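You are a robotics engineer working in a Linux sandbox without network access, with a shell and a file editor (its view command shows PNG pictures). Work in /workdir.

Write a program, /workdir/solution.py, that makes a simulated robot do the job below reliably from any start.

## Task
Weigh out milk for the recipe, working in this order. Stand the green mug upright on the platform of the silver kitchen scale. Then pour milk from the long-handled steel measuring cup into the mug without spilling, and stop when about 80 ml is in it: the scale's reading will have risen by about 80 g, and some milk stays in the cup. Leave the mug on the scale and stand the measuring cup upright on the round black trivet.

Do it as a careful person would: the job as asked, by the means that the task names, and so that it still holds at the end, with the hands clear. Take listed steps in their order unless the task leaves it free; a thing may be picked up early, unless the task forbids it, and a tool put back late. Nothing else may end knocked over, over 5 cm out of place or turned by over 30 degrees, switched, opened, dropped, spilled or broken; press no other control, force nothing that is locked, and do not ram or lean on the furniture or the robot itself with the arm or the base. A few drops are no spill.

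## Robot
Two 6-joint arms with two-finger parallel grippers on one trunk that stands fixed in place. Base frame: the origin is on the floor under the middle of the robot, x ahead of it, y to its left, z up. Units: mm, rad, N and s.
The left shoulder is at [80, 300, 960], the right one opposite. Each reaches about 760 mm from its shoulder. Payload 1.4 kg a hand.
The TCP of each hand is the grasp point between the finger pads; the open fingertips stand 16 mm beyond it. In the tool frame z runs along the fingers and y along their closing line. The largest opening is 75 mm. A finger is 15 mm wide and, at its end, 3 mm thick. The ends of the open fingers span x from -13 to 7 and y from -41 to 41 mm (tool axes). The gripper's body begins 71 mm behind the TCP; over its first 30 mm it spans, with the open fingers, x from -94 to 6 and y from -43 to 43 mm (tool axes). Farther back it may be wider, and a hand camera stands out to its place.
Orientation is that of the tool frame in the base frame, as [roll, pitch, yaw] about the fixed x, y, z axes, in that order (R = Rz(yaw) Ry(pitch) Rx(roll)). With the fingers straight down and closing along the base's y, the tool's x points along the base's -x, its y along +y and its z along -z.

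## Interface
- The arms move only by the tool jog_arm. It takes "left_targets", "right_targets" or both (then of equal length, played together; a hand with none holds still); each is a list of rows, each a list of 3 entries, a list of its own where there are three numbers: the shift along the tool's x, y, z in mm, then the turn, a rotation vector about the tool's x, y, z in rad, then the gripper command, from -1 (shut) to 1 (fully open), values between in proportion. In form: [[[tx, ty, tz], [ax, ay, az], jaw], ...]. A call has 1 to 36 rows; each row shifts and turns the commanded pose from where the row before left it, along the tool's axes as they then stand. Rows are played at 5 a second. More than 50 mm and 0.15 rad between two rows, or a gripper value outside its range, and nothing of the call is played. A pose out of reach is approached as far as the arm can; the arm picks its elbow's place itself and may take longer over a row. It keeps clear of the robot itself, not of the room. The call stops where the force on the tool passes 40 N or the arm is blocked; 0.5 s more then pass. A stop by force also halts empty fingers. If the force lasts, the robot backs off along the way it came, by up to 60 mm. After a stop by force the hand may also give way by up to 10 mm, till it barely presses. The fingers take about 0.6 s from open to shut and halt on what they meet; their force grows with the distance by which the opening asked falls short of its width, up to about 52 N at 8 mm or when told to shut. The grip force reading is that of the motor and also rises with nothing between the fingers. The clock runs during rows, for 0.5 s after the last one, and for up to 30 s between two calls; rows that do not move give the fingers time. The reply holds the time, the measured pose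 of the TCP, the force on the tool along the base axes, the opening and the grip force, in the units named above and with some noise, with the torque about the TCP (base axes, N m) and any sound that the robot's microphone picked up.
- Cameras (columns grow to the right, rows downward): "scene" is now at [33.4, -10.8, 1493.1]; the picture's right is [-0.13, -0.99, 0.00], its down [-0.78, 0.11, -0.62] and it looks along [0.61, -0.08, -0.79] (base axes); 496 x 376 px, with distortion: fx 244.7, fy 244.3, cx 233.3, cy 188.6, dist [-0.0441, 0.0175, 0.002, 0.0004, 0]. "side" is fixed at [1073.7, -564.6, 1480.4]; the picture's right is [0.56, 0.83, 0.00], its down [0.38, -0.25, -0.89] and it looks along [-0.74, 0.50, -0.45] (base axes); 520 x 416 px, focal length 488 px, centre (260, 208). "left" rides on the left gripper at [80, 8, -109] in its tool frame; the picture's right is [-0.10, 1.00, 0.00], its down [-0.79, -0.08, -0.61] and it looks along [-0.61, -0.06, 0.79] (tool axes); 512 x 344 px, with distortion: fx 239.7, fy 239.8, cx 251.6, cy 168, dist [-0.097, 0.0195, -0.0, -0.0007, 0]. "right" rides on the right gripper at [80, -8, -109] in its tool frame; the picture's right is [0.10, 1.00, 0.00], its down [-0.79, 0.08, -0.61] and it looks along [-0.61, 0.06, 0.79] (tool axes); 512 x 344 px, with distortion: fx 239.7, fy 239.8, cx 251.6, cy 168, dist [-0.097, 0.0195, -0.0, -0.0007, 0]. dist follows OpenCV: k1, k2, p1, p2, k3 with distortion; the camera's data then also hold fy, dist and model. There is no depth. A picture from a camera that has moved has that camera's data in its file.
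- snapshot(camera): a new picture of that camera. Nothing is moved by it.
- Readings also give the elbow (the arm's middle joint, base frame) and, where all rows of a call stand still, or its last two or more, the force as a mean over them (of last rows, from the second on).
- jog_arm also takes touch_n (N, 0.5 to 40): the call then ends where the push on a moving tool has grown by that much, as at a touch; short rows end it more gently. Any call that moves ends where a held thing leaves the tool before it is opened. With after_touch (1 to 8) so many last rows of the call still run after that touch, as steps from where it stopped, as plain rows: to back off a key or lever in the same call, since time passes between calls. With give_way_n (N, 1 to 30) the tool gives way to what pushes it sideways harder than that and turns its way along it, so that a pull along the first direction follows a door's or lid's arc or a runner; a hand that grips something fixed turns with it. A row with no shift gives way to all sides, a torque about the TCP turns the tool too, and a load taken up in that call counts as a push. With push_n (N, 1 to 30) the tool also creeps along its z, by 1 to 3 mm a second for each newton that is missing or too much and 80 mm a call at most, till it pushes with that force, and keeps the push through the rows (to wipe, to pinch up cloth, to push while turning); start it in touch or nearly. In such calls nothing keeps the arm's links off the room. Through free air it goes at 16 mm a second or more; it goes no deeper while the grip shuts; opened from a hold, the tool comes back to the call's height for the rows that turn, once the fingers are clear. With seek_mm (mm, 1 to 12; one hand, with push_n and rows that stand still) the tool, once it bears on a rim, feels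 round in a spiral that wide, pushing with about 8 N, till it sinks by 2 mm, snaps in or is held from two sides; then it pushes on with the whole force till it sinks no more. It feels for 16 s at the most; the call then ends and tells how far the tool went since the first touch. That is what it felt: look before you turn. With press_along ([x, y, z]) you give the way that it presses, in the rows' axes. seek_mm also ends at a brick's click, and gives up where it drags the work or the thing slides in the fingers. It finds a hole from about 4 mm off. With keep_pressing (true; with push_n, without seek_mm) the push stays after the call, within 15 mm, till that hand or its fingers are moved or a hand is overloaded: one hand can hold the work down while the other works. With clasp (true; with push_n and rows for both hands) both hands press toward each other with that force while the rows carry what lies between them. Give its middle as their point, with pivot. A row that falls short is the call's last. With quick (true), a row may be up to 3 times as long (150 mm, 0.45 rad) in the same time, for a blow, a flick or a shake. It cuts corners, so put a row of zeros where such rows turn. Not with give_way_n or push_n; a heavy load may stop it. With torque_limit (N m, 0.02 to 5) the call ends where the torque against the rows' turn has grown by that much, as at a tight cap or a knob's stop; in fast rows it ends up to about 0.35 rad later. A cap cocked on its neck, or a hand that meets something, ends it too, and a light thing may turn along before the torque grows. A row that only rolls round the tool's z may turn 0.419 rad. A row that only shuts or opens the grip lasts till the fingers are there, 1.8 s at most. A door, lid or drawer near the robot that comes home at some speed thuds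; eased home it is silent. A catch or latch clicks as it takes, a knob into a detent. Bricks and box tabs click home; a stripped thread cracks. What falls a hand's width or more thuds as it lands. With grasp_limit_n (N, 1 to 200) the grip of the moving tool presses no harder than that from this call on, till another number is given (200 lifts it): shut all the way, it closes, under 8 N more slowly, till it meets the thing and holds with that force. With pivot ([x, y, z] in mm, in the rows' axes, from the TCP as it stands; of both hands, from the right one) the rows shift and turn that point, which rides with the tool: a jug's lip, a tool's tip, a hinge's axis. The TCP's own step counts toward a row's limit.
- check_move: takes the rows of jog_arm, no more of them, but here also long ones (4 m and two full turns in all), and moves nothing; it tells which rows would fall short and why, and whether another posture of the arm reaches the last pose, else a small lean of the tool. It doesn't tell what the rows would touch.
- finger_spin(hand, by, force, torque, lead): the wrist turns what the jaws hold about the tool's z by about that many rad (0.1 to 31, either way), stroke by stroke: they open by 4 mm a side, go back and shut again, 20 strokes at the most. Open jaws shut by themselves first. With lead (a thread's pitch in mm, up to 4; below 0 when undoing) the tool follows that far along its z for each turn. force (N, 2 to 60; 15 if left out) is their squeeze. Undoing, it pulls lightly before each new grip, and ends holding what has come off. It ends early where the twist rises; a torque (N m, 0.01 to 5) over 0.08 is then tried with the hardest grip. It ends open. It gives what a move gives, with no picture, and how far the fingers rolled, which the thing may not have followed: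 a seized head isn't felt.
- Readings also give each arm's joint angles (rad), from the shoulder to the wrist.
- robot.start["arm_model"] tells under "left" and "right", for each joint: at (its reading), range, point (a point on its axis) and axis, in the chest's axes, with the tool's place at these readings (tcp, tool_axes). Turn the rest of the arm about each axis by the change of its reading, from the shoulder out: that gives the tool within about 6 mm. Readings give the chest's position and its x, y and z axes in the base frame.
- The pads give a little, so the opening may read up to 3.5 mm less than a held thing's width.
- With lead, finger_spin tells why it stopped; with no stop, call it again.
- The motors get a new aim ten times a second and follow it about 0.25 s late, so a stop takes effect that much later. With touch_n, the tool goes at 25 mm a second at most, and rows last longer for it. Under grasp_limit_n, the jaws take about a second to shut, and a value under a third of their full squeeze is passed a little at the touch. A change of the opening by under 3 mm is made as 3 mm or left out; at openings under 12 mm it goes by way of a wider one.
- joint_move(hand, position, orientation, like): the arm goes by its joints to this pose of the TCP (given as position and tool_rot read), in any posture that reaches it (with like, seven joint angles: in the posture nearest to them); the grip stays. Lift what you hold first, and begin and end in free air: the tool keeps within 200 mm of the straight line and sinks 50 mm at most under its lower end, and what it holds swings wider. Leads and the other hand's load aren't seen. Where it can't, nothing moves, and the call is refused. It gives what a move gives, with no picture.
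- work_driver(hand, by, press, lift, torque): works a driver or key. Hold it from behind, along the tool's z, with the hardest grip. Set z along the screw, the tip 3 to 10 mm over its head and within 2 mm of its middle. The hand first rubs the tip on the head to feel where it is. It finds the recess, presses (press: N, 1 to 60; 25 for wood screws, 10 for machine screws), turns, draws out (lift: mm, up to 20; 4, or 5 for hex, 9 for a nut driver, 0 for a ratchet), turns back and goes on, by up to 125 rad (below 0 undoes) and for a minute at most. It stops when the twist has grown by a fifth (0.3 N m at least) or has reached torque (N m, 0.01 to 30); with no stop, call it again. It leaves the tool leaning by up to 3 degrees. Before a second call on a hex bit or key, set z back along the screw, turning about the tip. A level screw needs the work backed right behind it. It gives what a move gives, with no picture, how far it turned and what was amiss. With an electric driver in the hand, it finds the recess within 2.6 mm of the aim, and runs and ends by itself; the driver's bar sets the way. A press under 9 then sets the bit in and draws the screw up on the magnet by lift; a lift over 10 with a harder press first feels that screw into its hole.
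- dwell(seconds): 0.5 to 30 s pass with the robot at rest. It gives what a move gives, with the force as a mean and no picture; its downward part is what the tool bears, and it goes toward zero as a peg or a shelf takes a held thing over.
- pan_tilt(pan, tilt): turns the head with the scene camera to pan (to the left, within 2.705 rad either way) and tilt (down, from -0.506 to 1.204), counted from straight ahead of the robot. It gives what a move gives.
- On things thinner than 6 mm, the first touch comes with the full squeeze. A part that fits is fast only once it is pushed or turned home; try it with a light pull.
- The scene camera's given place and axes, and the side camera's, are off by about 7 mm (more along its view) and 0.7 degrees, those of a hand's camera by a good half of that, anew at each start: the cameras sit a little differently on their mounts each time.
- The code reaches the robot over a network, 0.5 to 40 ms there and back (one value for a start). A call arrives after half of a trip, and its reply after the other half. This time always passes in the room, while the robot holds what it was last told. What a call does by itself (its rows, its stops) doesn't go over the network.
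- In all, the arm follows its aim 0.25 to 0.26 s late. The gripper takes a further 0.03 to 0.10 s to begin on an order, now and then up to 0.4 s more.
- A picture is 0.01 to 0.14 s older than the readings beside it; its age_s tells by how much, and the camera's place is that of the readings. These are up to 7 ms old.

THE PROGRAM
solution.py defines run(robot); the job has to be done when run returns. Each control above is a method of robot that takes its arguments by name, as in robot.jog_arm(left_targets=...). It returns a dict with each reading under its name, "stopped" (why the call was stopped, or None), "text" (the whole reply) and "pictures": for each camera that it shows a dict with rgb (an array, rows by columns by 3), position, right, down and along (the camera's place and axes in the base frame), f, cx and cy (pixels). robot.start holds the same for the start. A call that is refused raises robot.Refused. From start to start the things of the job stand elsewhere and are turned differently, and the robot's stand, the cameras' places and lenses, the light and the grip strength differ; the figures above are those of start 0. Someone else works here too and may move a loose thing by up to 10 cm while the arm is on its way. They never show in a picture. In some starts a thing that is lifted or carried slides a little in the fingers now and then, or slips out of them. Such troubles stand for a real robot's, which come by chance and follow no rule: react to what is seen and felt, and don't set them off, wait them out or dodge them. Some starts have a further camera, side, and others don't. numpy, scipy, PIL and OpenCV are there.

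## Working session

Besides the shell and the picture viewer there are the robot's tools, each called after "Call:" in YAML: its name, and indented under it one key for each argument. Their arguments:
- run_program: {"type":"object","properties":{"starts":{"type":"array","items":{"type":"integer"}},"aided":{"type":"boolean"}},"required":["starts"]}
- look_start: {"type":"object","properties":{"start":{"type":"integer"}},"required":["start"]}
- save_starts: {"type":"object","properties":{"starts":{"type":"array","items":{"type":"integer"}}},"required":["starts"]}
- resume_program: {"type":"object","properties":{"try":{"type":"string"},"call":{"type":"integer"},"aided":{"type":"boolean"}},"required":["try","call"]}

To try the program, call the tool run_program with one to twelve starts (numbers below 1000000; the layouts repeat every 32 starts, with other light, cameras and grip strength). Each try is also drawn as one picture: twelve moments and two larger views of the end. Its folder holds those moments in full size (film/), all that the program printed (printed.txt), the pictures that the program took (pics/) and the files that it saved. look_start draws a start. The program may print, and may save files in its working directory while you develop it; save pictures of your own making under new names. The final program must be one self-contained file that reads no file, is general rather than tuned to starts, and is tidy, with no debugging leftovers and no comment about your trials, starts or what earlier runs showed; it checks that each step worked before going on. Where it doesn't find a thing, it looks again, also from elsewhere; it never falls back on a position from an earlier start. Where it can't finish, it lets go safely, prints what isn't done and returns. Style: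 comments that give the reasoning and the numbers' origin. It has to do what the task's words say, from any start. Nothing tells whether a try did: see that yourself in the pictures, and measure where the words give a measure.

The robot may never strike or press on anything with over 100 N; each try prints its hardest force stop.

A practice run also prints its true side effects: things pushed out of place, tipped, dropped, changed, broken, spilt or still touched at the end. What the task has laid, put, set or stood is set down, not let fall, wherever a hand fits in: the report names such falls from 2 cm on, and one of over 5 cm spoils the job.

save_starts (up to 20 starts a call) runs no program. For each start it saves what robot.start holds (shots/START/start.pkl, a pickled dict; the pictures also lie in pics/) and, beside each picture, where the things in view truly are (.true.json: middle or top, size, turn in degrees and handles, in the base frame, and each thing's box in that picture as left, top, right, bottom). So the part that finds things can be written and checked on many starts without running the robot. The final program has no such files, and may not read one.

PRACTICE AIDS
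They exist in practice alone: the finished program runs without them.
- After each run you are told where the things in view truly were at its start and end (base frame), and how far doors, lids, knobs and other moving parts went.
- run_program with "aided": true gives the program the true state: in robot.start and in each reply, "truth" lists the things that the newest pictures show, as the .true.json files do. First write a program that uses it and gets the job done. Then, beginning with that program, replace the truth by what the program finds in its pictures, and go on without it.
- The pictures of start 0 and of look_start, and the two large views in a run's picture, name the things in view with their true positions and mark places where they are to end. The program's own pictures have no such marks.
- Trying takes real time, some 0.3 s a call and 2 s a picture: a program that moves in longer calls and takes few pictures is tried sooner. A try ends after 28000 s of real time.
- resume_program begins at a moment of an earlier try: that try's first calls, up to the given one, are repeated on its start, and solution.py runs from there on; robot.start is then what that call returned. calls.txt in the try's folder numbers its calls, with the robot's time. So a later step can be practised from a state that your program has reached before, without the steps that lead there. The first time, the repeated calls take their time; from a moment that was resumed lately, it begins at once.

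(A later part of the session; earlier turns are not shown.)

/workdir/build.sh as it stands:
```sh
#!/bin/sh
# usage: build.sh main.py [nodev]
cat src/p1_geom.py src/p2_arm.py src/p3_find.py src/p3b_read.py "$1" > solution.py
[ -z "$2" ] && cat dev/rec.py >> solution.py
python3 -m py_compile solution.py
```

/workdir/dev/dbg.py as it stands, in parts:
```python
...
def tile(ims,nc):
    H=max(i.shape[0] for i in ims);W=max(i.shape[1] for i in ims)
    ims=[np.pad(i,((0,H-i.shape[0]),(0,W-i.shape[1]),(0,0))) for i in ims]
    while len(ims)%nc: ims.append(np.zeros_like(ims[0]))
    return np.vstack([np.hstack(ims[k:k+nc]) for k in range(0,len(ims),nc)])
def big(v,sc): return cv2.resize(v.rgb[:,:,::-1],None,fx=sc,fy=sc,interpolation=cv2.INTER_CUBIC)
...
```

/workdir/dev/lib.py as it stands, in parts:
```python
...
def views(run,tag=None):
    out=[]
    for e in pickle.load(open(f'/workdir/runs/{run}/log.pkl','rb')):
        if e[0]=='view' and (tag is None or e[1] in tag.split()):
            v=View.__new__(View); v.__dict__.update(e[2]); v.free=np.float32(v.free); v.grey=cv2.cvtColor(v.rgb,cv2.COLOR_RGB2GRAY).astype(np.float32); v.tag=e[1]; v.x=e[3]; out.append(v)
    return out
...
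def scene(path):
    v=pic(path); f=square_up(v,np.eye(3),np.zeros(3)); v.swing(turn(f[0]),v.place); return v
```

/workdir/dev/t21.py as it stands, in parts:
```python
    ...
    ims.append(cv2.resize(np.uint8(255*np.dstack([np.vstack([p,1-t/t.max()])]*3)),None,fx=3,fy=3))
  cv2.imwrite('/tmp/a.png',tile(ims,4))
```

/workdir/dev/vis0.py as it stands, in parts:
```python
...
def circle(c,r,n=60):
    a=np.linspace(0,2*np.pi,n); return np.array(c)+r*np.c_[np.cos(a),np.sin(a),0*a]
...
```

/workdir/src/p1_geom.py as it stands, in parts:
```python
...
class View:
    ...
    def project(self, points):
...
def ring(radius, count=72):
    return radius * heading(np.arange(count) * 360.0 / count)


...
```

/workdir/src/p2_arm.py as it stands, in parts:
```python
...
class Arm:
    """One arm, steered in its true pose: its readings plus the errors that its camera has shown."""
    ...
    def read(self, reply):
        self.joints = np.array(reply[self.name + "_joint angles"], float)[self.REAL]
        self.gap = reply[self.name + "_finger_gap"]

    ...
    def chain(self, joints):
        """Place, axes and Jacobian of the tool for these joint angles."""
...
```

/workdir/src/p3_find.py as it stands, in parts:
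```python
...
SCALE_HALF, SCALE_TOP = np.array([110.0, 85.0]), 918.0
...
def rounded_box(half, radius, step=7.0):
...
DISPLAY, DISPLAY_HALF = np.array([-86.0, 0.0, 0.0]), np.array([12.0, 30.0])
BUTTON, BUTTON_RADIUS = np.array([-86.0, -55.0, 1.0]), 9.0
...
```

```bash
cd /workdir && ./build.sh src/p4_job.py && ls runs | tail -30 && cat dev/lib.py dev/show.py dev/dry.py dev/mkres.py && for r in runs/019*; do echo == $r; grep -E "TRUE|TROUBLE|poured|cup in hand|trivet" $r/dbg.txt | head -60; done
```

```text
006_start12
006_start20
006_start3
006_start30
006_start5
007_start0
008_start0
009_start0
010_start0
011_start0
012_start3
012_start5
013_start3
013_start5
014_start5
014_start7
015_start5
016_start5
017_start7
018_start0
018_start3
018_start30
018_start5
019_start1
019_start10
019_start2
019_start30
019_start5
019_start7
020_start10
for f in ('src/p1_geom.py','src/p2_arm.py','src/p3_find.py','src/p3b_read.py','dev/dbg.py'): exec(open('/workdir/'+f).read())
def dbg(*a): pass
def views(run,tag=None):
    out=[]
    for e in pickle.load(open(f'/workdir/runs/{run}/log.pkl','rb')):
        if e[0]=='view' and (tag is None or e[1] in tag.split()):
            v=View.__new__(View); v.__dict__.update(e[2]); v.free=np.float32(v.free); v.grey=cv2.cvtColor(v.rgb,cv2.COLOR_RGB2GRAY).astype(np.float32); v.tag=e[1]; v.x=e[3]; out.append(v)
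    return out
def cam_axes(name):
    s=1 if name=='left' else -1
    return Rotation.from_matrix(np.array([[-.1*s,1,0],[-.79,-.08*s,-.61],[-.61,-.06*s,.79]]).T).as_matrix(),np.array([80,8*s,-109.])
def tool_of(v,name):
    a,p=cam_axes(name); R=v.axes@a.T; return v.place-R@p,R
DEBUG=True
import json,glob
def pic(path):
    d=json.load(open(path[:-4]+'.json')); d['rgb']=cv2.imread(path)[:,:,::-1].copy(); return View(d)
def scene(path):
    v=pic(path); f=square_up(v,np.eye(3),np.zeros(3)); v.swing(turn(f[0]),v.place); return v
import sys
exec(open('/workdir/dev/lib.py').read())
out,sc,nc=sys.argv[1],float(sys.argv[2]),int(sys.argv[3]); ims=[]
for spec in sys.argv[4:]:
    run,tags=spec.split(':')[:2]; vs=views(run,tags.replace(',',' '))
    if spec.count(':')==2: vs=[vs[int(i)] for i in spec.split(':')[2].split(',') if int(i)<len(vs)]
    for v in vs:
        im=big(v,sc); cv2.putText(im,run+' '+v.tag+' '+str(v.x.get('angle','')),(4,14),0,0.45,(0,255,255)); ims.append(im)
cv2.imwrite(out,tile(ims,nc))
# kinematic dry run over all layouts: reach and clearances
import sys,json,glob
exec(open('/workdir/dev/lib.py').read()); exec(open('/workdir/src/p4_job.py').read())
def keep(*a,**k): pass
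def true_heel(j): return ''
src=open('/workdir/dev/t9.py').read(); exec(src[src.index('def balls'):src.index('CAMA=')].replace("""    for z in (16,0,-20): B.append((0,0,z,10+gap/2))
    for x,z in ((-20,-20),(-40,-35),(-65,-48),(-85,-55),(0,-50)): B.append((x,0,z,24+gap/2))""","""    for x,z,t in ((0,10,7),(-3,-3,9),(-15,-20,10),(-35,-32,11),(-60,-48,12),(-82,-55,12),(0,-45,12)):
        for s in (-1,1): B.append((x,s*(gap+t)/2,z,t))""").replace("for y in (-35,0,35): B.append((x,y,-75,16))","for y in (-32,0,32): B.append((x,y,-73,12))"))
def truth(i):
    T={}
    for f in glob.glob(f'/workdir/shots/{i}/pics/*.true.json'):
        j=json.load(open(f)); 
        for t in (j if isinstance(j,list) else j['things']): T.setdefault(t['name'],{}).update(t)
    return T
class Fake:
    n=0
    def __init__(s,i): s.start=pickle.load(open(f'/workdir/shots/{i}/start.pkl','rb'))
    def dwell(s,**k): pass
import inspect
def send(self,commands,gap=None,**o):
    if gap is not None: self.jaw=gap/37.5-1; self.gap=max(gap,3)
    names=[f.function for f in inspect.stack(0)]; ph=[n for n in names if n in Job.__dict__ and n!='step']; ph='/'.join(ph[::-1])
    for c in commands:
        d=self.chain(c-self.lead*0)[0]-self.chain(self.joints)[0]; self.joints=c; J.rows+=1; check(self,ph)
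def note(key,val):
    if val<RES.get(key,(1e9,))[0]: RES[key]=(round(val),CUR)
def check(arm,ph):
    B=balls(arm,arm.joints,min(arm.gap,50)); other=J.right if arm is J.left else J.left; O=balls(other,other.joints,min(other.gap,50))
    def cupballs():
        p,A=J.left.pose(); c=p+A@J.left.held+25*A[:,1]; h=unit(p-c-25*A[:,1]); return np.array([np.r_[c,46]]+[np.r_[c+25*A[:,1]+h*k,10] for k in (95,120)])
    if J.has_cup and J.left.held is not None:
        if arm is J.left: C=cupballs(); note((ph,'cup-mug'),min(max(apart(C[0],J.true_mug)-78,C[0,2]-46-J.true_mug[2]-95),99))
        else: O=np.vstack([O,cupballs()])
    note((ph,arm.name[0]+' arm-arm'),(np.linalg.norm(B[:,None,:3]-O[None,:,:3],axis=2)-B[:,None,3]-O[None,:,3]).min())
    floor=np.array([J.support(b[:3]) if b[0]>270 else 0 for b in B]); note((ph,arm.name[0]+' floor'),(B[:,2]-B[:,3]-floor).min())
    m=J.true_mug
    if arm.held is None or J.has_cup:
        note((ph,arm.name[0]+' mug'),(np.maximum(np.hypot(B[:,0]-m[0],B[:,1]-m[1])-39,B[:,2]-m[2]-95)-B[:,3]).min())
    if not(J.has_cup and J.left.held is not None):
        c=J.cup; note((ph,arm.name[0]+' cup'),(np.maximum(np.hypot(B[:,0]-c[0],B[:,1]-c[1])-39,B[:,2]-c[2]-52)-B[:,3]).min())
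Arm.send=send; Arm.look=lambda *a,**k:None; Arm.mount=lambda *a:None; Arm.picture=None; Arm.settle=lambda *a,**k:None; Arm.learn=lambda *a,**k:None; Arm.FRICTION=np.zeros(6); Arm.bend=lambda s,j:np.zeros(6)
Arm.lag=lambda s: 4
for n in ('sight_scale','sight_cup','mug_in_hand','look'): setattr(Job,n,lambda *a,**k:None)
Job.overviews=lambda s:iter([None]); Job.sight_mug=lambda s,a,r:0; Job.watch_mug=lambda s,*a,**k:(None,np.zeros(3)); Job.spot_cup=lambda s,v,r:(np.zeros(3),np.array([1.,0,0]))
Job.trivet_stays=lambda s:True; Job.overview=lambda s:None; fit_cup=lambda v,p,*a:(p,0,0)
Job.weigh=lambda s,*a:int(300+max(0,np.degrees(np.arccos(min(1,s.left.pose()[1][2,1])))-50)*3.3 if s.has_cup and not s.poured>=78 else 300+s.poured)
RES={}; 
for i in (map(int,sys.argv[1:]) if sys.argv[1:] else range(32)):
    CUR=i; T=truth(i); J=Job(Fake(i)); rng=np.random.default_rng(); J.left.error,J.right.error=rng.normal(size=(2,9))*np.sqrt(Arm.DOUBT)*float(__import__('os').environ.get('ERR',0)); J.rows=0; J.has_cup=False
    S=np.array(T['kitchen scale pan']['top']); J.scale=S-[18,0,0]; J.trivet=np.array(T['trivet']['top']); J.cup=at_height(S+[71,166.5,0],900); J.cup_handle=-90.
    J.mug=at_height(np.array(T['mug']['centre'])-19*heading(T['mug']['yaw']),900); J.mug_lean=np.eye(3); J.mug_handle=-np.abs(wrap(BEARINGS-T['mug']['yaw'])); J.true_mug=J.mug
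    out=[]; dbg=lambda *a: out.append(' '.join(map(str,a))) if str(a[0]).startswith(('plan','cup in')) else None
    rel=Job.release
    def release(s,arm):
        p,A=arm.pose()
        if s.has_cup: s.cup=at_height(p+A@arm.held,918)
        else: s.mug=s.true_mug=at_height(p+A@arm.held,918)
        rel(s,arm)
    J.release=lambda a:release(J,a)
    try:
        J.unfold(); J.step('mug'); J.has_cup=True; J.step('milk')
    except Trouble as t:
        import traceback; out.append('TROUBLE %s %s'%(t,[f.name for f in traceback.extract_tb(t.__traceback__)][2:5]))
    print(i,S[:2].astype(int),J.trivet[:2].astype(int),J.rows//5,' | '.join(out))
for k,v in RES.items():
    if v[0]<30: print(k,v)
# usage: mkres.py run call exp.py  -> solution.py that resumes with the job's state
import sys,pickle,subprocess,re
run,call,exp=sys.argv[1],int(sys.argv[2]),sys.argv[3]
L=[e for e in pickle.load(open(f'/workdir/runs/{run}/log.pkl','rb')) if e[0]=='call']
s0=pickle.load(open('/workdir/shots/0/start.pkl','rb')); s0={k:s0[k] for k in ('arm_model','chest position')}
print('call',call,L[call-1][1],L[call-1][3].get('clock'))
src=''.join(open('/workdir/src/'+f).read() for f in ('p1_geom.py','p2_arm.py','p3_find.py','p3b_read.py','p4_job.py'))
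src+=open(exp).read()+'\n\ndef run(robot):\n    main(resumed(robot, %r, %r), robot)\n'%(L[call-1][4],pickle.dumps(s0))
open('/workdir/solution.py','w').write(src+open('/workdir/dev/rec.py').read())
== runs/019_start1
  trivet [444.6 310.9 918. ] 0.84
  trivet [445.  311.1 918. ] 0.84
spot [-2.5 -7.8 -7.3] 0.78 TRUE tilt 14 mid/lat/h [-4.  -3.4 42.9]
spot [ 0.5  2.  -0.3] 0.71 TRUE tilt 14 mid/lat/h [ 5.9 -0.4 23.9]
spot [ 1.5  2.5 -2.1] 0.60 TRUE tilt 14 mid/lat/h [ 5.9 -0.4 22.9]
spot [2.9 1.4 1.5] 0.69 TRUE tilt 14 mid/lat/h [ 6.6 -1.1 27.9]
spot [ 0.8 -1.2 -1.1] 0.70 TRUE tilt 17 mid/lat/h [ 2.1 -2.  29.4]
spot [-3.2 -2.5  2.2] 0.69 TRUE tilt 20 mid/lat/h [ 1.  -2.1 25.9]
spot [-1.8 -1.7 -1.1] 0.80 TRUE tilt 22 mid/lat/h [ 2.5 -0.8 24.8]
spot [-0.9 -0.4  0.7] 0.82 TRUE tilt 26 mid/lat/h [ 2.   0.3 22.5]
spot [-1.4  2.4  5.1] 0.79 TRUE tilt 25 mid/lat/h [ 8.4 -0.1 28.5]
spot [ 0.1 -0.7  0.8] 0.87 TRUE tilt 28 mid/lat/h [ 5.7 -0.4 24.5]
spot [ 0.2  0.1 -0.3] 0.88 TRUE tilt 31 mid/lat/h [ 6.6 -0.7 22.5]
spot [-1.2 -0.3 -0.7] 0.87 TRUE tilt 34 mid/lat/h [ 6.6 -0.3 22.8]
spot [-0.2  0.  -0.5] 0.82 TRUE tilt 37 mid/lat/h [ 5.5  0.  24.3]
spot [ 1.7 -1.   0.1] 0.80 TRUE tilt 40 mid/lat/h [ 5.8  0.2 24. ]
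spot [1.5 0.3 0.7] 0.82 TRUE tilt 43 mid/lat/h [ 5.8  0.4 23.8]
spot [ 1.2 -0.3 -0.5] 0.86 TRUE tilt 46 mid/lat/h [ 5.8  0.5 21.9]
spot [ 2.8 -0.3 -1.1] 0.85 TRUE tilt 49 mid/lat/h [ 5.6  0.5 22.1]
spot [2.6 0.7 0.8] 0.80 TRUE tilt 52 mid/lat/h [ 5.3  1.8 25.5]
spot [ 1.1 -0.8  0.1] 0.80 TRUE tilt 55 mid/lat/h [ 4.8  1.6 23.1]
spot [ 2.2  0.  -0.7] 0.87 TRUE tilt 57 mid/lat/h [ 5.5 -0.7 20.1]
poured 79
trivet [-9.7  2.7  0. ] 0.72
trivet [-11.8 -85.8   0. ] 0.24
TROUBLE the trivet is not where it was 137
  trivet [444.3 312.1 918. ] 0.83
trivet [ -3.6 -14.2   0. ] 0.51
trivet [ -5.4 -32.8   0. ] 0.47
trivet [-4.  34.4  0. ] 0.71
trivet [-0.1 -0.2  0. ] 0.71
trivet [  9.6 -37.8   0. ] 0.46
trivet [-3.8 21.6  0. ] 0.58
trivet [0.3 1.6 0. ] 0.49
cup in hand [ 4.  -0.2 -0. ] 0.52 yaw 1
  trivet [444.4 311.1 918. ] 0.78
== runs/019_start10
  trivet [475.9 193.3 918. ] 0.84
  trivet [479.5 193.7 918. ] 0.84
TROUBLE the left arm was stopped: stopped in row 24 (left hand): the arm was blocked; the commanded pose is now the measured one 57
== runs/019_start2
  trivet [429.8 188.5 918. ] 0.81
TROUBLE the right arm was stopped: stopped in row 7 (right hand): the held thing left the tool; the commanded pose is now the measured one 16
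  trivet [429.9 188.  918. ] 0.81
  trivet [430.5 188.  918. ] 0.81
spot [ -2.6 -10.2  -2.9] 0.88 TRUE tilt 10 mid/lat/h [-1.9 -8.5 44.9]
spot [ 0.1  9.9 -0.2] 0.70 TRUE tilt 10 mid/lat/h [ 7.1 -1.5 23.9]
spot [-1.3  1.7 -2. ] 0.78 TRUE tilt 10 mid/lat/h [ 8.5 -1.3 23.9]
spot [ 0.6 -0.6  1.9] 0.80 TRUE tilt 10 mid/lat/h [ 9.7 -0.4 23.9]
spot [-2.  -0.8  0.1] 0.75 TRUE tilt 13 mid/lat/h [ 6.  -3.6 26.1]
spot [ 0.7 -0.5 -1.1] 0.70 TRUE tilt 16 mid/lat/h [ 5.9 -4.1 25.5]
spot [ 0.7 -0.6  0.1] 0.74 TRUE tilt 19 mid/lat/h [ 5.2 -2.6 22.1]
spot [ 0.5  0.3 -0.6] 0.81 TRUE tilt 22 mid/lat/h [ 6.1 -3.  21.7]
spot [ 0.1 -0.4  0.5] 0.83 TRUE tilt 25 mid/lat/h [ 5.5 -3.6 20.5]
spot [ 1.1  0.2 -0.4] 0.87 TRUE tilt 28 mid/lat/h [ 5.9 -4.3 20.4]
spot [ 0.4 -0.6  0.1] 0.86 TRUE tilt 31 mid/lat/h [ 4.4 -3.1 20.5]
spot [ 0.4  0.2 -0.8] 0.78 TRUE tilt 34 mid/lat/h [ 3.7 -3.3 19.8]
spot [0.4 0.5 0.1] 0.84 TRUE tilt 37 mid/lat/h [ 5.4 -2.4 22.3]
spot [ 3.5 -0.8  0.4] 0.80 TRUE tilt 40 mid/lat/h [ 5.  -2.6 21. ]
spot [3.8 1.4 0.4] 0.77 TRUE tilt 43 mid/lat/h [ 6.5 -1.9 18.8]
spot [ 6.1 -0.9  0.5] 0.83 TRUE tilt 46 mid/lat/h [ 5.8 -2.3 20.9]
spot [5.  0.6 0.1] 0.80 TRUE tilt 49 mid/lat/h [ 6.3 -1.7 21. ]
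spot [5.5 0.3 0.2] 0.76 TRUE tilt 50 mid/lat/h [ 7.4 -1.8 21.5]
poured 78
trivet [-11.4 -23.8   0. ] 0.32
trivet [15.4 16.8  0. ] 0.61
trivet [14.7 15.4  0. ] 0.38
cup in hand [-0.1  1.4  0. ] 0.78 yaw -1
  trivet [430.  188.6 918. ] 0.80
== runs/019_start30
  trivet [439.6 361.8 918. ] 0.75
TROUBLE the mug is not where it was 12
  trivet [438.9 360.9 918. ] 0.75
TROUBLE the mug is out of reach 22
  trivet [439.1 361.6 918. ] 0.75
TROUBLE the mug is out of reach 31
  trivet [439.3 361.  918. ] 0.76
TROUBLE the mug is out of reach 40
  trivet [439.2 361.1 918. ] 0.76
TROUBLE the mug is out of reach 49
  trivet [439.2 361.5 918. ] 0.76
TROUBLE the mug is out of reach 58
  trivet [438.6 361.6 918. ] 0.75
TROUBLE the mug is out of reach 67
  trivet [438.7 361.8 918. ] 0.75
TROUBLE the mug is out of reach 76
== runs/019_start5
  trivet [426.4 153.9 918. ] 0.83
TROUBLE the right arm was stopped: stopped in row 10 (right hand): the held thing left the tool; the commanded pose is now the measured one 18
  trivet [426.1 153.3 918. ] 0.82
  trivet [425.6 155.1 918. ] 0.82
spot [-2.2 -6.5  6.8] 0.91 TRUE tilt 10 mid/lat/h [-1.1 -1.  58. ]
spot [-4.8 14.7  1.8] 0.71 TRUE tilt 10 mid/lat/h [ 4.   2.7 26. ]
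spot [-0.5 -0.1 -3.3] 0.76 TRUE tilt 10 mid/lat/h [ 4.8  2.1 24. ]
spot [ 3.7 -0.6  1.5] 0.82 TRUE tilt 10 mid/lat/h [ 4.9 -2.2 33. ]
spot [6.1 0.2 0.8] 0.79 TRUE tilt 13 mid/lat/h [ 6.8 -1.  29.4]
spot [ 3.9  0.6 -0.4] 0.70 TRUE tilt 16 mid/lat/h [ 8.7 -0.5 25.8]
spot [ 5.5 -0.1  2. ] 0.79 TRUE tilt 19 mid/lat/h [ 7.1 -1.3 27.3]
spot [4.4 0.7 0.7] 0.87 TRUE tilt 23 mid/lat/h [ 5.5 -0.6 21.9]
spot [ 3.1 -0.2  0.4] 0.89 TRUE tilt 25 mid/lat/h [ 7.1 -0.2 25.9]
spot [3.7 0.7 1.3] 0.90 TRUE tilt 28 mid/lat/h [ 6.7 -0.3 21.8]
spot [ 3.8 -0.3  0.9] 0.90 TRUE tilt 31 mid/lat/h [ 6.   0.2 24. ]
spot [3.8 0.6 1.2] 0.88 TRUE tilt 34 mid/lat/h [ 6.8  0.2 22.3]
spot [5.1 0.4 0.3] 0.83 TRUE tilt 37 mid/lat/h [ 7.4 -0.6 22.8]
spot [4.8 1.7 1.1] 0.81 TRUE tilt 40 mid/lat/h [ 9.   0.2 22.5]
spot [4.8 0.3 1.4] 0.80 TRUE tilt 43 mid/lat/h [ 7.1 -0.4 21.4]
spot [11.4 -0.1  1.2] 0.83 TRUE tilt 46 mid/lat/h [ 7.9 -0.6 22.4]
spot [7.8 1.1 0.5] 0.82 TRUE tilt 49 mid/lat/h [ 8.2  1.  20.8]
spot [5.8 0.7 2.3] 0.81 TRUE tilt 51 mid/lat/h [ 6.1  1.  18.8]
poured 78
trivet [-11.4  -1.9   0. ] 0.58
trivet [  1.2 -91.7   0. ] 0.16
TROUBLE the trivet is not where it was 140
  trivet [424.9 154.8 918. ] 0.82
trivet [-12.   -2.6   0. ] 0.58
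trivet [  2.2 -92.1   0. ] 0.15
TROUBLE the trivet is not where it was 189
  trivet [423.8 155.4 918. ] 0.82
trivet [-9.1 -2.9  0. ] 0.56
trivet [-9.9 -5.2  0. ] 0.43
cup in hand [26.7 -3.7  0. ] 0.51 yaw -2
  trivet [427.2 156.3 918. ] 0.73
== runs/019_start7
  trivet [428.9 240.6 918. ] 0.82
  trivet [429. 240. 918.] 0.83
spot [ -1.3 -11.6   4.4] 0.88 TRUE tilt 10 mid/lat/h [-2.5 -8.4 55.9]
spot [ 0.8  7.6 -0.1] 0.71 TRUE tilt 10 mid/lat/h [ 7.5 -1.1 23.9]
TROUBLE the scale is not where it was 79
  trivet [427.8 240.1 918. ] 0.83
TROUBLE the scale is not where it was 96
  trivet [429. 240. 918.] 0.82
TROUBLE the scale is not where it was 103
  trivet [428.4 241.  918. ] 0.82
TROUBLE the scale is not where it was 110
  trivet [427.3 240.9 918. ] 0.82
spot [ -3.6 -12.5   2.2] 0.87 TRUE tilt 10 mid/lat/h [-5.1 -8.7 52.8]
spot [1.8 6.9 0.9] 0.72 TRUE tilt 10 mid/lat/h [ 8.3 -1.  25.8]
spot [ 3.2  1.7 -3.9] 0.72 TRUE tilt 10 mid/lat/h [ 8.3 -1.  23.8]
spot [17.3  1.2  0.6] 0.74 TRUE tilt 10 mid/lat/h [ 9.1 -1.7 24.8]
spot [ 1.8 -1.3  0.8] 0.69 TRUE tilt 13 mid/lat/h [ 4.2 -1.4 23. ]
spot [ 7.  -0.1  0.9] 0.74 TRUE tilt 16 mid/lat/h [ 5.4 -1.9 25.4]
spot [-1.7 -0.5  1. ] 0.82 TRUE tilt 19 mid/lat/h [ 4.8 -0.4 20.9]
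spot [1.5 0.5 1.1] 0.86 TRUE tilt 22 mid/lat/h [ 5.  -0.3 22.6]
spot [3.  0.5 0.2] 0.87 TRUE tilt 25 mid/lat/h [ 4.2  0.4 22.3]
spot [1.9 0.4 2. ] 0.85 TRUE tilt 28 mid/lat/h [ 3.2 -0.5 24.2]
spot [ 1.6 -0.5  0.5] 0.82 TRUE tilt 31 mid/lat/h [ 4.  -0.5 25.3]
spot [3.2 0.2 0.3] 0.81 TRUE tilt 34 mid/lat/h [ 5.1  0.8 23.6]
spot [-1.4  0.6  0.8] 0.75 TRUE tilt 37 mid/lat/h [ 6.4  0.1 25. ]
spot [-3.2  0.4  0.8] 0.71 TRUE tilt 40 mid/lat/h [ 4.4  1.1 26.7]
spot [10.3 -0.3  1.2] 0.77 TRUE tilt 43 mid/lat/h [ 3.9 -0.6 23.5]
spot [8.7 0.  1.5] 0.77 TRUE tilt 46 mid/lat/h [ 4.5  0.5 24.6]
spot [8.  1.2 1.7] 0.74 TRUE tilt 49 mid/lat/h [ 4.3  0.2 24.7]
spot [3.6 0.9 0.8] 0.73 TRUE tilt 51 mid/lat/h [ 5.8 -0.  24.7]
poured 77
trivet [  2.3 -11.4   0. ] 0.58
trivet [ -0.1 -24.7   0. ] 0.38
cup in hand [27.5 -3.7 -0. ] 0.38 yaw 16
  trivet [428.7 241.5 918. ] 0.64
```

```bash
cd /workdir && grep -nE "^scale|^ sq|TROUBLE|^watch" runs/019_start7/dbg.txt | head -70; cat > dev/t35.py <<'E'
import sys
exec(open('/workdir/dev/lib.py').read())
ims=[]
vs=views(sys.argv[1],'scale')
for i in map(int,sys.argv[2].split(',')):
    v=vs[i]; im=big(v,1.3); f=v.x['found']
    e,_=rounded_box(SCALE_HALF,16); d,_=rounded_box(DISPLAY_HALF,2,6.)
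    for p in v.project(f+np.vstack([e,d+DISPLAY,ring(9,24)+BUTTON])): cv2.circle(im,tuple(np.int32(p*1.3+.15)),1,(0,0,255),-1)
    cv2.putText(im,str(i),(4,14),0,.5,(0,255,255)); ims.append(im)
cv2.imwrite('/tmp/a.png',tile(ims,2))
E
python3 dev/t35.py 019_start7 1,2,3,4,5,6
```

```text
6: sq r [ 1.6 -1.8  0.1] 0.18 105
7:scale r [13.  -1.7  3.4] 0.79
8: sq r [ 0.8 -0.4  0.3] 0.13 168
11: sq r [ 0.4 -0.2 -2.7] 0.34 120
13: sq r [-0.9  1.1  2.7] 0.28 121
26: sq r [-0.2 -1.1 -0.5] 0.13 205
27:scale r [6.  6.7 0.3] 0.67
28: sq r [-0.2  0.4 -0.1] 0.12 201
29:scale r [-1.9 -0.5  1.7] 0.66
31: sq l [ 3.   0.1 -0.8] 0.13 160
32:watch l [-4.5  4.6 -2. ] 0.70
33: sq l [-0.2 -0.1 -0.3] 0.14 187
35: sq l [ 0.1 -0.   0.2] 0.11 172
37: sq l [-0.1  0.1 -0.1] 0.12 178
43: sq l [ 0.9 -0.  -0.3] 0.28 121
44: sq r [ 0.  -0.  -0.1] 0.12 184
45:watch r [ 0.5 -0.   2.2] 0.85
47: sq r [-0.3  0.5  0.4] 0.21 65
48:watch r [ 1.3  1.  -3.1] 0.69
49: sq r [-0.2  0.4  0.2] 0.19 64
50:watch r [ 0.1  5.  -8.9] 0.84
52: sq r [ 0.8  2.9 -1.4] 0.14 171
53:scale r [-12.4  -0.2 -36.1] 0.63
54: sq r [ 0.6 -4.6 -0.2] 0.15 181
55:scale r [ 4.2 -1.9 16. ] 0.30
56:TROUBLE the scale is not where it was 79
64: sq r [ 0.3 -0.1  0.1] 0.14 211
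65:scale r [24.6  2.3 15.4] 0.41
66:TROUBLE the scale is not where it was 96
72: sq r [-0.2 -0.1 -0.1] 0.17 206
73:scale r [19.2  2.3 17.9] 0.42
74:TROUBLE the scale is not where it was 103
80: sq r [-0.  -0.   0.1] 0.14 203
81:scale r [17.6  1.  20.1] 0.42
82:TROUBLE the scale is not where it was 110
88: sq r [ 0.1  0.1 -0. ] 0.12 207
89:scale r [-2.6 -1.8 33.3] 0.57
90: sq r [-0.2  0.1 -0. ] 0.13 210
91:scale r [17.8  0.1  1. ] 0.69
92: sq l [-0.7 -0.4  0.6] 0.12 139
93:watch l [  0.4 -12.3   4.1] 0.71
94: sq l [-0.2 -0.2 -0.4] 0.13 203
96: sq l [-0.   0.   0.2] 0.11 174
98: sq l [-0.1  0.1 -0.1] 0.11 173
104: sq l [ 0.5  0.2 -0.5] 0.19 121
105: sq r [ 0.1  0.1 -0.1] 0.12 206
106:watch r [0.8 0.9 2.2] 0.84
108: sq r [-0.3  0.9  0.6] 0.23 59
109:watch r [-0.6  4.3 -5.9] 0.71
110: sq r [-0.2 -0.   0.1] 0.23 60
111:watch r [-1.6  8.3 -9.1] 0.84
113: sq r [ 1.  -0.1 -1.6] 0.13 186
114:scale r [-7.7 -0.7 -9.5] 0.69
115: sq r [-0.1 -1.6 -0.2] 0.15 185
116:scale r [ 8.2 -0.8  9.3] 0.73
117: sq r [ 0.1  0.1 -0. ] 0.13 193
118:watch r [1.1 1.3 2. ] 0.80
166: sq r [-0.5  0.7  0.2] 0.15 107
```

View /tmp/a.png

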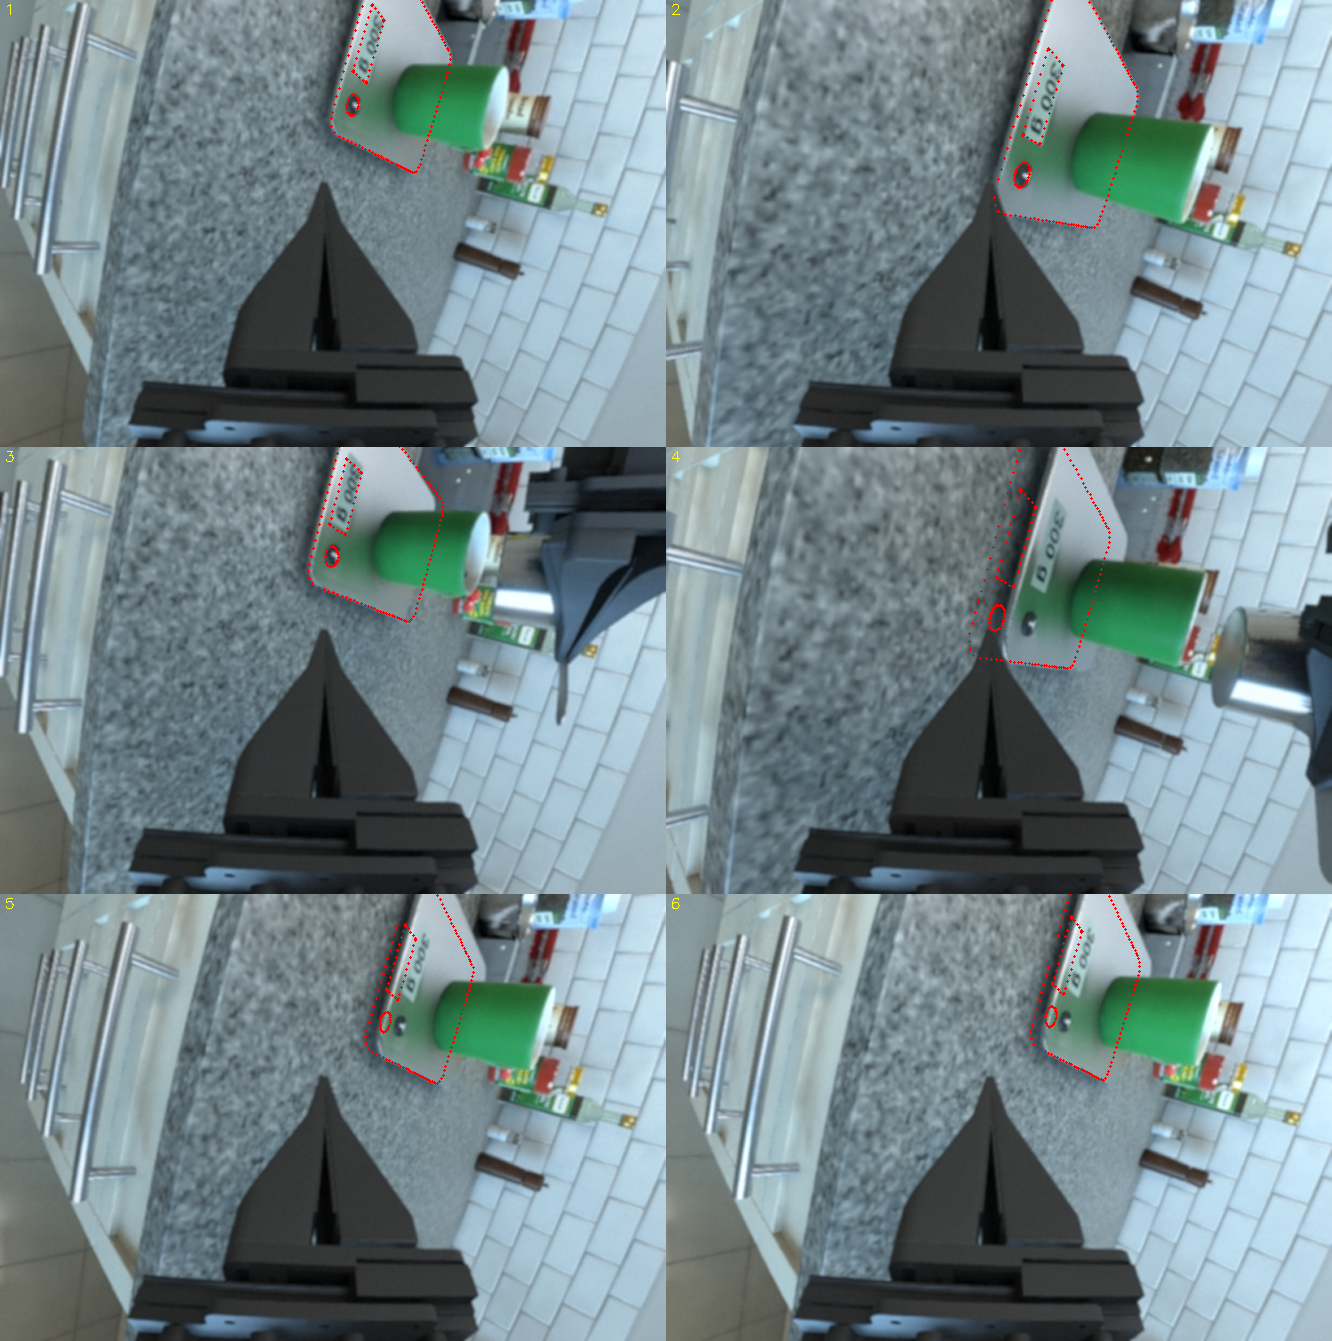

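```bash
cd /workdir && cat dev/t32.py | head -30; cat > dev/t36.py <<'E'
# readings minus goal of the left arm while it holds the cup
import sys
exec(open('/workdir/dev/lib.py').read())
class R: start=pickle.load(open('/workdir/shots/0/start.pkl','rb'))
a=Arm(R,'left')
for run in sys.argv[1:]:
    L=[e for e in pickle.load(open(f'/workdir/runs/{run}/log.pkl','rb')) if e[0]=='call']
    print(run)
    for i,e in enumerate(L):
        if e[1]=='jog_arm' and 'left_targets' in e[2]:
            l=pickle.loads(e[4])[1]
            if l['held'] is None: continue
            q=np.array(e[3]['left_joint angles'])[Arm.REAL]; p,A,_=a.chain(q); g,G,_=a.chain(l['goal']); h=l['held']
            print(i+1,len(e[2]['left_targets']),'tilt %.0f'%np.degrees(np.arccos(min(1,G[2,1]))),(p+A@h-g-G@h).round(1),np.degrees(q-l['goal']).round(1),'gap %.0f'%np.linalg.norm(l['told'][0]-p))
E
python3 dev/t36.py 019_start7 019_start2 | cut -c1-110
```

```text
exec(open('/workdir/dev/lib.py').read())
class R: start=pickle.load(open('/workdir/shots/0/start.pkl','rb'))
out=[]
for f in glob.glob('/workdir/runs/01[89]*/log.pkl')+glob.glob('/workdir/runs/02*/log.pkl'):
    R.start=pickle.load(open('/workdir/shots/%d/start.pkl'%(int(f.split('/')[3].split('start')[1])%32),'rb'))
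    try: L=[e for e in pickle.load(open(f,'rb')) if e[0]=='call']
    except Exception: continue
    for i,e in enumerate(L):
        for k,n in ((1,'left'),(2,'right')):
            if e[1]=='jog_arm' and n+'_targets' in e[2] and len(e[2][n+'_targets'])<36:
                A=Arm(R,n); A.__dict__.update(pickle.loads(e[4])[k]); A.read(e[3]); p,ax,_=A.chain(A.joints)
                out.append((np.linalg.norm(A.told[0]-p),f.split('/')[3],i+1,n,len(e[2][n+'_targets']),A.told[0]-p,np.degrees(np.linalg.norm(turn_of(A.told[1]@ax.T))),p,e[3][n+'_ft_force'],e[3]['clock']-L[i-1][3].get('clock',0),e[3]['stopped']))
for o in sorted(out,key=lambda o:-o[0])[:24]: print('%.0f'%o[0],*o[1:6],'%.1f'%o[6],*o[7:9],'%.1f'%o[9],o[10])
019_start7
57 24 tilt 3 [ 1.4 -1.6  1.1] [ 0.   0.3 -0.3 -0.2 -0.3 -0.4] gap 41
58 33 tilt 3 [ 0.4  1.7 10.2] [-0.1 -0.7 -0.3 -0.1  0.1  0. ] gap 22
60 15 tilt 13 [-0.1  0.6  9.9] [-0.1 -0.6 -0.3 -0.2 -0.3 -0.2] gap 25
62 7 tilt 13 [ 0.  -0.2 10.7] [ 0.1 -0.6 -0.5 -0.2  0.2 -0.1] gap 16
63 1 tilt 13 [-0.9  0.1  5.6] [ 0.1 -0.5 -0.1  0.1  0.1 -0.1] gap 13
64 1 tilt 13 [-0.4 -0.2  2. ] [ 0.1 -0.2 -0.1  0.1  0.1 -0.1] gap 15
65 1 tilt 13 [0.4 0.3 0.3] [-0.  -0.  -0.1  0.1 -0.  -0.1] gap 16
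80 3 tilt 13 [ 1.2 -1.2  2.4] [-0.1  0.2 -0.5 -0.1 -0.4  0. ] gap 38
81 36 tilt 3 [-0.4 -0.8 11.6] [ 0.  -0.7 -0.6  0.3 -0.3 -0.3] gap 20
82 36 tilt 3 [ 1.  -1.2 33.8] [ 0.  -4.4 -0.6  4.1 -0.1  0.1] gap 10
83 13 tilt 3 [ 1.3 -1.4 10. ] [ 0.  -0.8 -0.3 -0.1 -0.1  0.1] gap 15
84 3 tilt 3 [-0.3 -0.5  7.7] [-0.1 -1.4  0.   0.8  0.1  1.7] gap 17
85 1 tilt 3 [-0.7 -1.6 -1.2] [ 0.1  0.  -0.  -0.5  0.3  1.7] gap 11
135 24 tilt 4 [ 0.3 -0.3  0.7] [-0.   0.1  0.3 -0.8 -0.2 -0.5] gap 41
136 32 tilt 3 [-0.5  0.8 11.3] [-0.  -0.8 -0.4 -0.   0.   0. ] gap 20
138 14 tilt 13 [-0.6 -0.2  8.8] [-0.  -0.5 -0.1 -0.5 -0.3 -0.3] gap 26
140 6 tilt 13 [-0.9 -0.3 11.5] [ 0.1 -0.8 -0.3 -0.3 -0.   0.1] gap 15
141 1 tilt 13 [-0.5 -0.9  4.3] [ 0.1 -0.2 -0.1 -0.3 -0.2 -0. ] gap 14
142 1 tilt 13 [-0.4  0.3  2.1] [-0.  -0.2  0.   0.2 -0.  -0.1] gap 14
143 1 tilt 13 [0.  0.  1.5] [-0.  -0.1  0.  -0.2  0.  -0. ] gap 15
159 3 tilt 13 [0.7 0.4 3.2] [-0.  -0.1 -0.1 -0.2  0.1 -0.1] gap 24
161 5 tilt 16 [-0.3  0.   2.1] [ 0.  -0.2  0.2 -0.4 -0.1 -0.3] gap 25
163 5 tilt 19 [ 0.8 -0.3  6.5] [-0.1 -0.2 -0.2 -0.8 -0.4 -0. ] gap 28
165 5 tilt 22 [-0.6 -0.2  3.1] [ 0.1 -0.3 -0.  -0.1  0.2  0.1] gap 31
167 5 tilt 25 [-0.5  0.   6.1] [ 0.  -0.5 -0.1 -0.2  0.  -0.1] gap 27
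169 5 tilt 28 [-1.7 -0.3  8. ] [ 0.1 -0.8 -0.   0.1 -0.1 -0.3] gap 26
171 5 tilt 31 [-2.4 -1.4  8.7] [ 0.2 -0.7  0.  -0.3 -0.1 -0.2] gap 25
173 5 tilt 34 [-1.1  0.3 11. ] [ 0.  -0.9 -0.2  0.2 -0.3 -0.3] gap 22
175 5 tilt 37 [-1.3  0.5  9.2] [-0.1 -0.8  0.1 -0.5 -0.4  0. ] gap 23
177 5 tilt 40 [-0.8  0.4 10.8] [ 0.  -0.8 -0.1 -0.6 -0.1 -0.1] gap 20
179 5 tilt 43 [-1.9  0.1 12.1] [ 0.  -1.  -0.1 -0.3 -0.2  0.1] gap 17
181 5 tilt 45 [-1.9 -1.   9.6] [ 0.2 -0.7  0.1 -0.7  0.  -0.2] gap 18
183 5 tilt 48 [-1.4  0.3  9.9] [ 0.1 -0.8 -0.1 -0.1 -0.1 -0.2] gap 16
185 5 tilt 51 [-1.8 -0.8 10.7] [ 0.2 -0.8 -0.1 -0.5 -0.2 -0.2] gap 14
187 4 tilt 54 [-1.9 -0.8 10.4] [ 0.2 -0.8 -0.2 -0.1  0.1 -0.1] gap 13
189 14 tilt 44 [ 1.   1.4 -1.1] [-0.2  0.1  0.1 -0.2 -0.1  0.1] gap 23
192 33 tilt 13 [ 1.3 -0.2  6.9] [-0.2 -0.2 -0.5 -0.2 -0.7  0. ] gap 16
193 11 tilt 4 [ 2.2 -0.2  4.3] [-0.1  0.2 -0.5 -0.4  0.  -0.1] gap 27
194 2 tilt 4 [ 0.8 -0.2  6. ] [ 0.  -0.1 -0.4 -0.3  0.1 -0.1] gap 18
195 36 tilt 6 [ 17.9 -48.3   6.5] [ 4.5  1.2 -1.7 -0.5 -8.5 -0.9] gap 63
196 12 tilt 6 [1.4 0.2 3.5] [-0.1 -0.2 -0.2 -0.1 -0.5 -0.6] gap 7
201 10 tilt 6 [-0.8  1.3  2.7] [-0.1 -0.6  0.1  0.2  0.  -0.1] gap 1
203 6 tilt 6 [-0.3  1.   2.2] [-0.1 -0.4  0.1 -0.   0.  -0.1] gap 1
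207 3 tilt 6 [-0.3  0.9  2.2] [-0.1 -0.5  0.1  0.2  0.  -0.1] gap 1
208 5 tilt 6 [-0.4  0.2  2.1] [ 0.  -0.4  0.1 -0.   0.1 -0.1] gap 1
209 3 tilt 6 [-1.6  1.3  3. ] [ 0.  -0.6  0.5 -0.4  0.1 -0.5] gap 8
210 1 tilt 6 [ 0.   0.2 -0.2] [ 0.   0.3 -0.1 -0.3  0.  -0.5] gap 3
019_start2
77 24 tilt 1 [ 2.2 -0.6 -2.2] [-0.1  0.6 -0.6 -0.  -0.   0.2] gap 45
78 33 tilt 2 [1.  0.3 9.6] [ 0.  -0.3 -0.8 -0.1  0.5  0.2] gap 24
80 14 tilt 9 [ 0.4 -0.7  7. ] [ 0.1 -0.1 -0.7 -0.2  0.6  0.4] gap 29
82 5 tilt 9 [ 1.7 -1.8  6.8] [ 0.1  0.2 -1.  -0.5  0.5  0.2] gap 33
83 1 tilt 9 [ 0.4 -0.7  0.7] [-0.   0.1 -0.2 -0.2 -0.1  0.1] gap 33
99 3 tilt 9 [1.5 2.8 2. ] [-0.2 -0.3  0.1 -0.1  0.3  0.1] gap 19
101 5 tilt 12 [ 0.3 -1.6  6.7] [ 0.1 -0.1 -0.8  0.   0.1  0.5] gap 29
103 5 tilt 15 [ 1.2 -1.4  8.5] [-0.  -0.  -0.8 -0.6  0.2  0.6] gap 27
105 5 tilt 18 [ 0.6 -1.1  5.8] [ 0.1 -0.  -0.6 -0.3  0.3  0.2] gap 30
107 5 tilt 21 [ 0.8 -1.3  7.7] [ 0.1 -0.1 -0.8 -0.3  0.4  0.5] gap 28
109 5 tilt 24 [ 0.4 -1.6  7.2] [ 0.1 -0.  -0.8 -0.2  0.3  0.4] gap 28
111 5 tilt 27 [ 0.6 -2.2  7.8] [ 0.1  0.1 -0.9 -0.2  0.1  0.3] gap 28
113 5 tilt 30 [ 0.1 -2.7  7.6] [ 0.1  0.1 -1.  -0.1  0.1  0.5] gap 28
115 5 tilt 33 [-0.8 -2.6  7.1] [ 0.1 -0.  -0.8 -0.3 -0.   0.7] gap 27
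117 5 tilt 36 [ 0.2 -2.3  8.5] [ 0.1  0.  -0.7 -0.8  0.5  0.7] gap 24
119 5 tilt 39 [ 0.9 -0.7  7.1] [ 0.  -0.1 -0.6 -0.3  0.6  0.4] gap 23
121 5 tilt 42 [ 0.1 -1.7  5.6] [ 0.1  0.  -0.5 -0.5  0.1  0.4] gap 23
123 5 tilt 45 [ 1.2 -0.3  7.3] [-0.  -0.1 -0.5 -0.6  0.5  0.6] gap 19
125 5 tilt 48 [ 0.6 -1.   8.3] [-0.  -0.1 -0.9 -0.1  0.1  0.5] gap 17
127 3 tilt 50 [ 0.7 -0.   8.7] [-0.  -0.3 -0.5 -0.5  0.4  0.4] gap 15
129 14 tilt 40 [ 3.6 -1.1 -0.6] [-0.1  0.9 -0.8 -0.7  0.4  0.5] gap 25
132 32 tilt 9 [ 2.3 -2.   2.5] [-0.1  0.6 -0.9 -0.6 -0.1  0.7] gap 22
133 11 tilt 2 [ 3.  -1.5  2.4] [-0.1  0.7 -0.7 -1.3  0.3  0.6] gap 29
134 2 tilt 3 [ 1.4 -1.9 -1.7] [ 0.   0.6 -0.6 -0.2  0.2  0.4] gap 27
135 36 tilt 1 [  8.7 -24.    0.6] [ 1.7  1.7 -2.2  1.  -3.2  0.7] gap 32
136 7 tilt 1 [ 0.4 -2.9 -1.2] [ 0.3  0.3 -0.5  0.9  0.   0.7] gap 12
141 10 tilt 1 [ 0.4 -2.7 -1.2] [ 0.3  0.3 -0.6  0.9  0.3  0.6] gap 6
143 4 tilt 1 [-0.5 -1.6  0.3] [ 0.2  0.1 -0.7  1.   0.7  0.4] gap 9
145 6 tilt 1 [-0.4 -1.7 -0.3] [ 0.2  0.  -0.5  1.   0.4  0.3] gap 4
149 3 tilt 1 [-0.5 -1.2 -0.9] [ 0.2 -0.  -0.3  0.8  0.2  0.3] gap 5
150 5 tilt 1 [-0.2 -1.6 -0.1] [ 0.2 -0.2 -0.4  1.1  0.2  0.3] gap 4
151 3 tilt 1 [-0.7 -1.1  1.8] [ 0.2 -0.5 -0.2  0.5  0.5  0.4] gap 7
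152 3 tilt 1 [-0.  -1.   6.9] [ 0.2 -0.9 -0.2 -0.4  0.5 -0.5] gap 12
153 1 tilt 1 [-0.5 -1.4  0.4] [ 0.2 -0.3 -0.2  0.3  0.4  0.6] gap 3
```

```bash
cd /workdir && cat > dev/t37.py <<'E'
import json,glob,numpy as np
def truth(i):
    T={}
    for f in glob.glob(f'/workdir/shots/{i}/pics/*.true.json'):
        j=json.load(open(f)); 
        for t in (j if isinstance(j,list) else j['things']): T.setdefault(t['name'],{}).update(t)
    return T
for i in range(32):
    T=truth(i); S=np.array(T['kitchen scale pan']['top']); m=T['mug']; a=np.radians(m['yaw']); M=np.array(m['centre'])[:2]-19*np.array([np.cos(a),np.sin(a)])
    oth=[(k[:9],int(v.get('centre',v.get('top'))[0]),int(v.get('centre',v.get('top'))[1])) for k,v in T.items() if k not in('mug','trivet','measuring cup') and 'scale' not in k and v.get('centre',v.get('top')) and v.get('centre',v.get('top'))[0]<760 and v.get('centre',v.get('top'))[2]>890 and abs(v.get('centre',v.get('top'))[1])<600]
    print(i,S[:2].astype(int),'mug',M.astype(int),(M-S[:2]).astype(int),'tr',np.array(T['trivet']['top'][:2]).astype(int),oth)
E
python3 dev/t37.py; python3 - <<'E'
import cv2,numpy as np
ims=[cv2.imread(f'/workdir/shots/{i}/pics/000_scene.png') if 0 else cv2.imread(sorted(__import__('glob').glob(f'/workdir/shots/{i}/pics/*scene.png'))[0]) for i in (30,10,4,8,13,17,21,26,28)]
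ims=[cv2.resize(i,(496,376))[20:300] for i in ims]
cv2.imwrite('/tmp/a.png',np.vstack([np.hstack(ims[k:k+3]) for k in (0,3,6)]))
E
```

```text
0 [588 -50] mug [ 415 -221] [-172 -171] tr [430 196] [('crumb tub', 722, 375)]
1 [588   0] mug [ 464 -191] [-123 -191] tr [449 315] [('crumb tub', 722, 425)]
2 [ 588 -100] mug [ 551 -295] [ -36 -195] tr [426 190] [('crumb tub', 722, 325)]
3 [638 -50] mug [ 607 -245] [ -30 -195] tr [525 183] []
4 [ 588 -100] mug [ 487 -371] [-100 -271] tr [429 214] [('crumb tub', 722, 325)]
5 [ 588 -100] mug [ 489 -290] [ -98 -190] tr [423 159] [('crumb tub', 722, 325)]
6 [ 638 -100] mug [ 475 -298] [-162 -198] tr [480 167] []
7 [588 -50] mug [ 546 -271] [ -41 -221] tr [436 242] [('crumb tub', 722, 375)]
8 [588 -50] mug [ 500 -318] [ -87 -268] tr [416 146] [('crumb tub', 722, 375)]
9 [588 -50] mug [ 404 -253] [-183 -203] tr [448 181] [('crumb tub', 722, 375)]
10 [ 638 -100] mug [ 531 -338] [-106 -238] tr [470 192] []
11 [ 638 -100] mug [ 477 -275] [-160 -175] tr [500 121] []
12 [ 638 -100] mug [ 575 -258] [ -62 -158] tr [496 103] []
13 [588 -50] mug [ 526 -361] [ -61 -311] tr [424 200] []
14 [638 -50] mug [ 462 -244] [-175 -194] tr [496 227] []
15 [ 638 -100] mug [ 583 -324] [ -54 -224] tr [469 215] []
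16 [588  50] mug [ 554 -239] [ -33 -289] tr [443 321] []
17 [588 -50] mug [ 403 -238] [-184 -188] tr [431 182] [('crumb tub', 722, 375)]
18 [588 -50] mug [ 467 -319] [-120 -269] tr [457 217] [('crumb tub', 722, 375)]
19 [638 -50] mug [ 451 -192] [-186 -142] tr [498 184] []
20 [588 -50] mug [ 553 -193] [ -34 -143] tr [473 152] [('crumb tub', 722, 375)]
21 [588 -50] mug [ 507 -358] [ -80 -308] tr [468 218] [('crumb tub', 722, 375)]
22 [588 -50] mug [ 425 -261] [-162 -211] tr [467 269] [('crumb tub', 722, 375)]
23 [ 588 -100] mug [ 507 -373] [ -80 -273] tr [474 109] [('crumb tub', 722, 325)]
24 [ 638 -100] mug [ 537 -263] [-100 -163] tr [524 162] []
25 [588 -50] mug [ 410 -226] [-177 -176] tr [471 195] [('crumb tub', 722, 375)]
26 [ 588 -100] mug [ 507 -373] [ -80 -273] tr [470 155] [('crumb tub', 722, 325)]
27 [588 -50] mug [ 408 -268] [-179 -218] tr [416 198] [('crumb tub', 722, 375)]
28 [588 -50] mug [ 510 -269] [ -77 -219] tr [429 185] [('crumb tub', 722, 375)]
29 [588 -50] mug [ 548 -327] [ -39 -277] tr [428 254] [('crumb tub', 722, 375)]
30 [588 150] mug [ 547 -105] [ -40 -255] tr [444 355] []
31 [588 -50] mug [ 509 -283] [ -78 -233] tr [461 202] [('crumb tub', 722, 375)]
```

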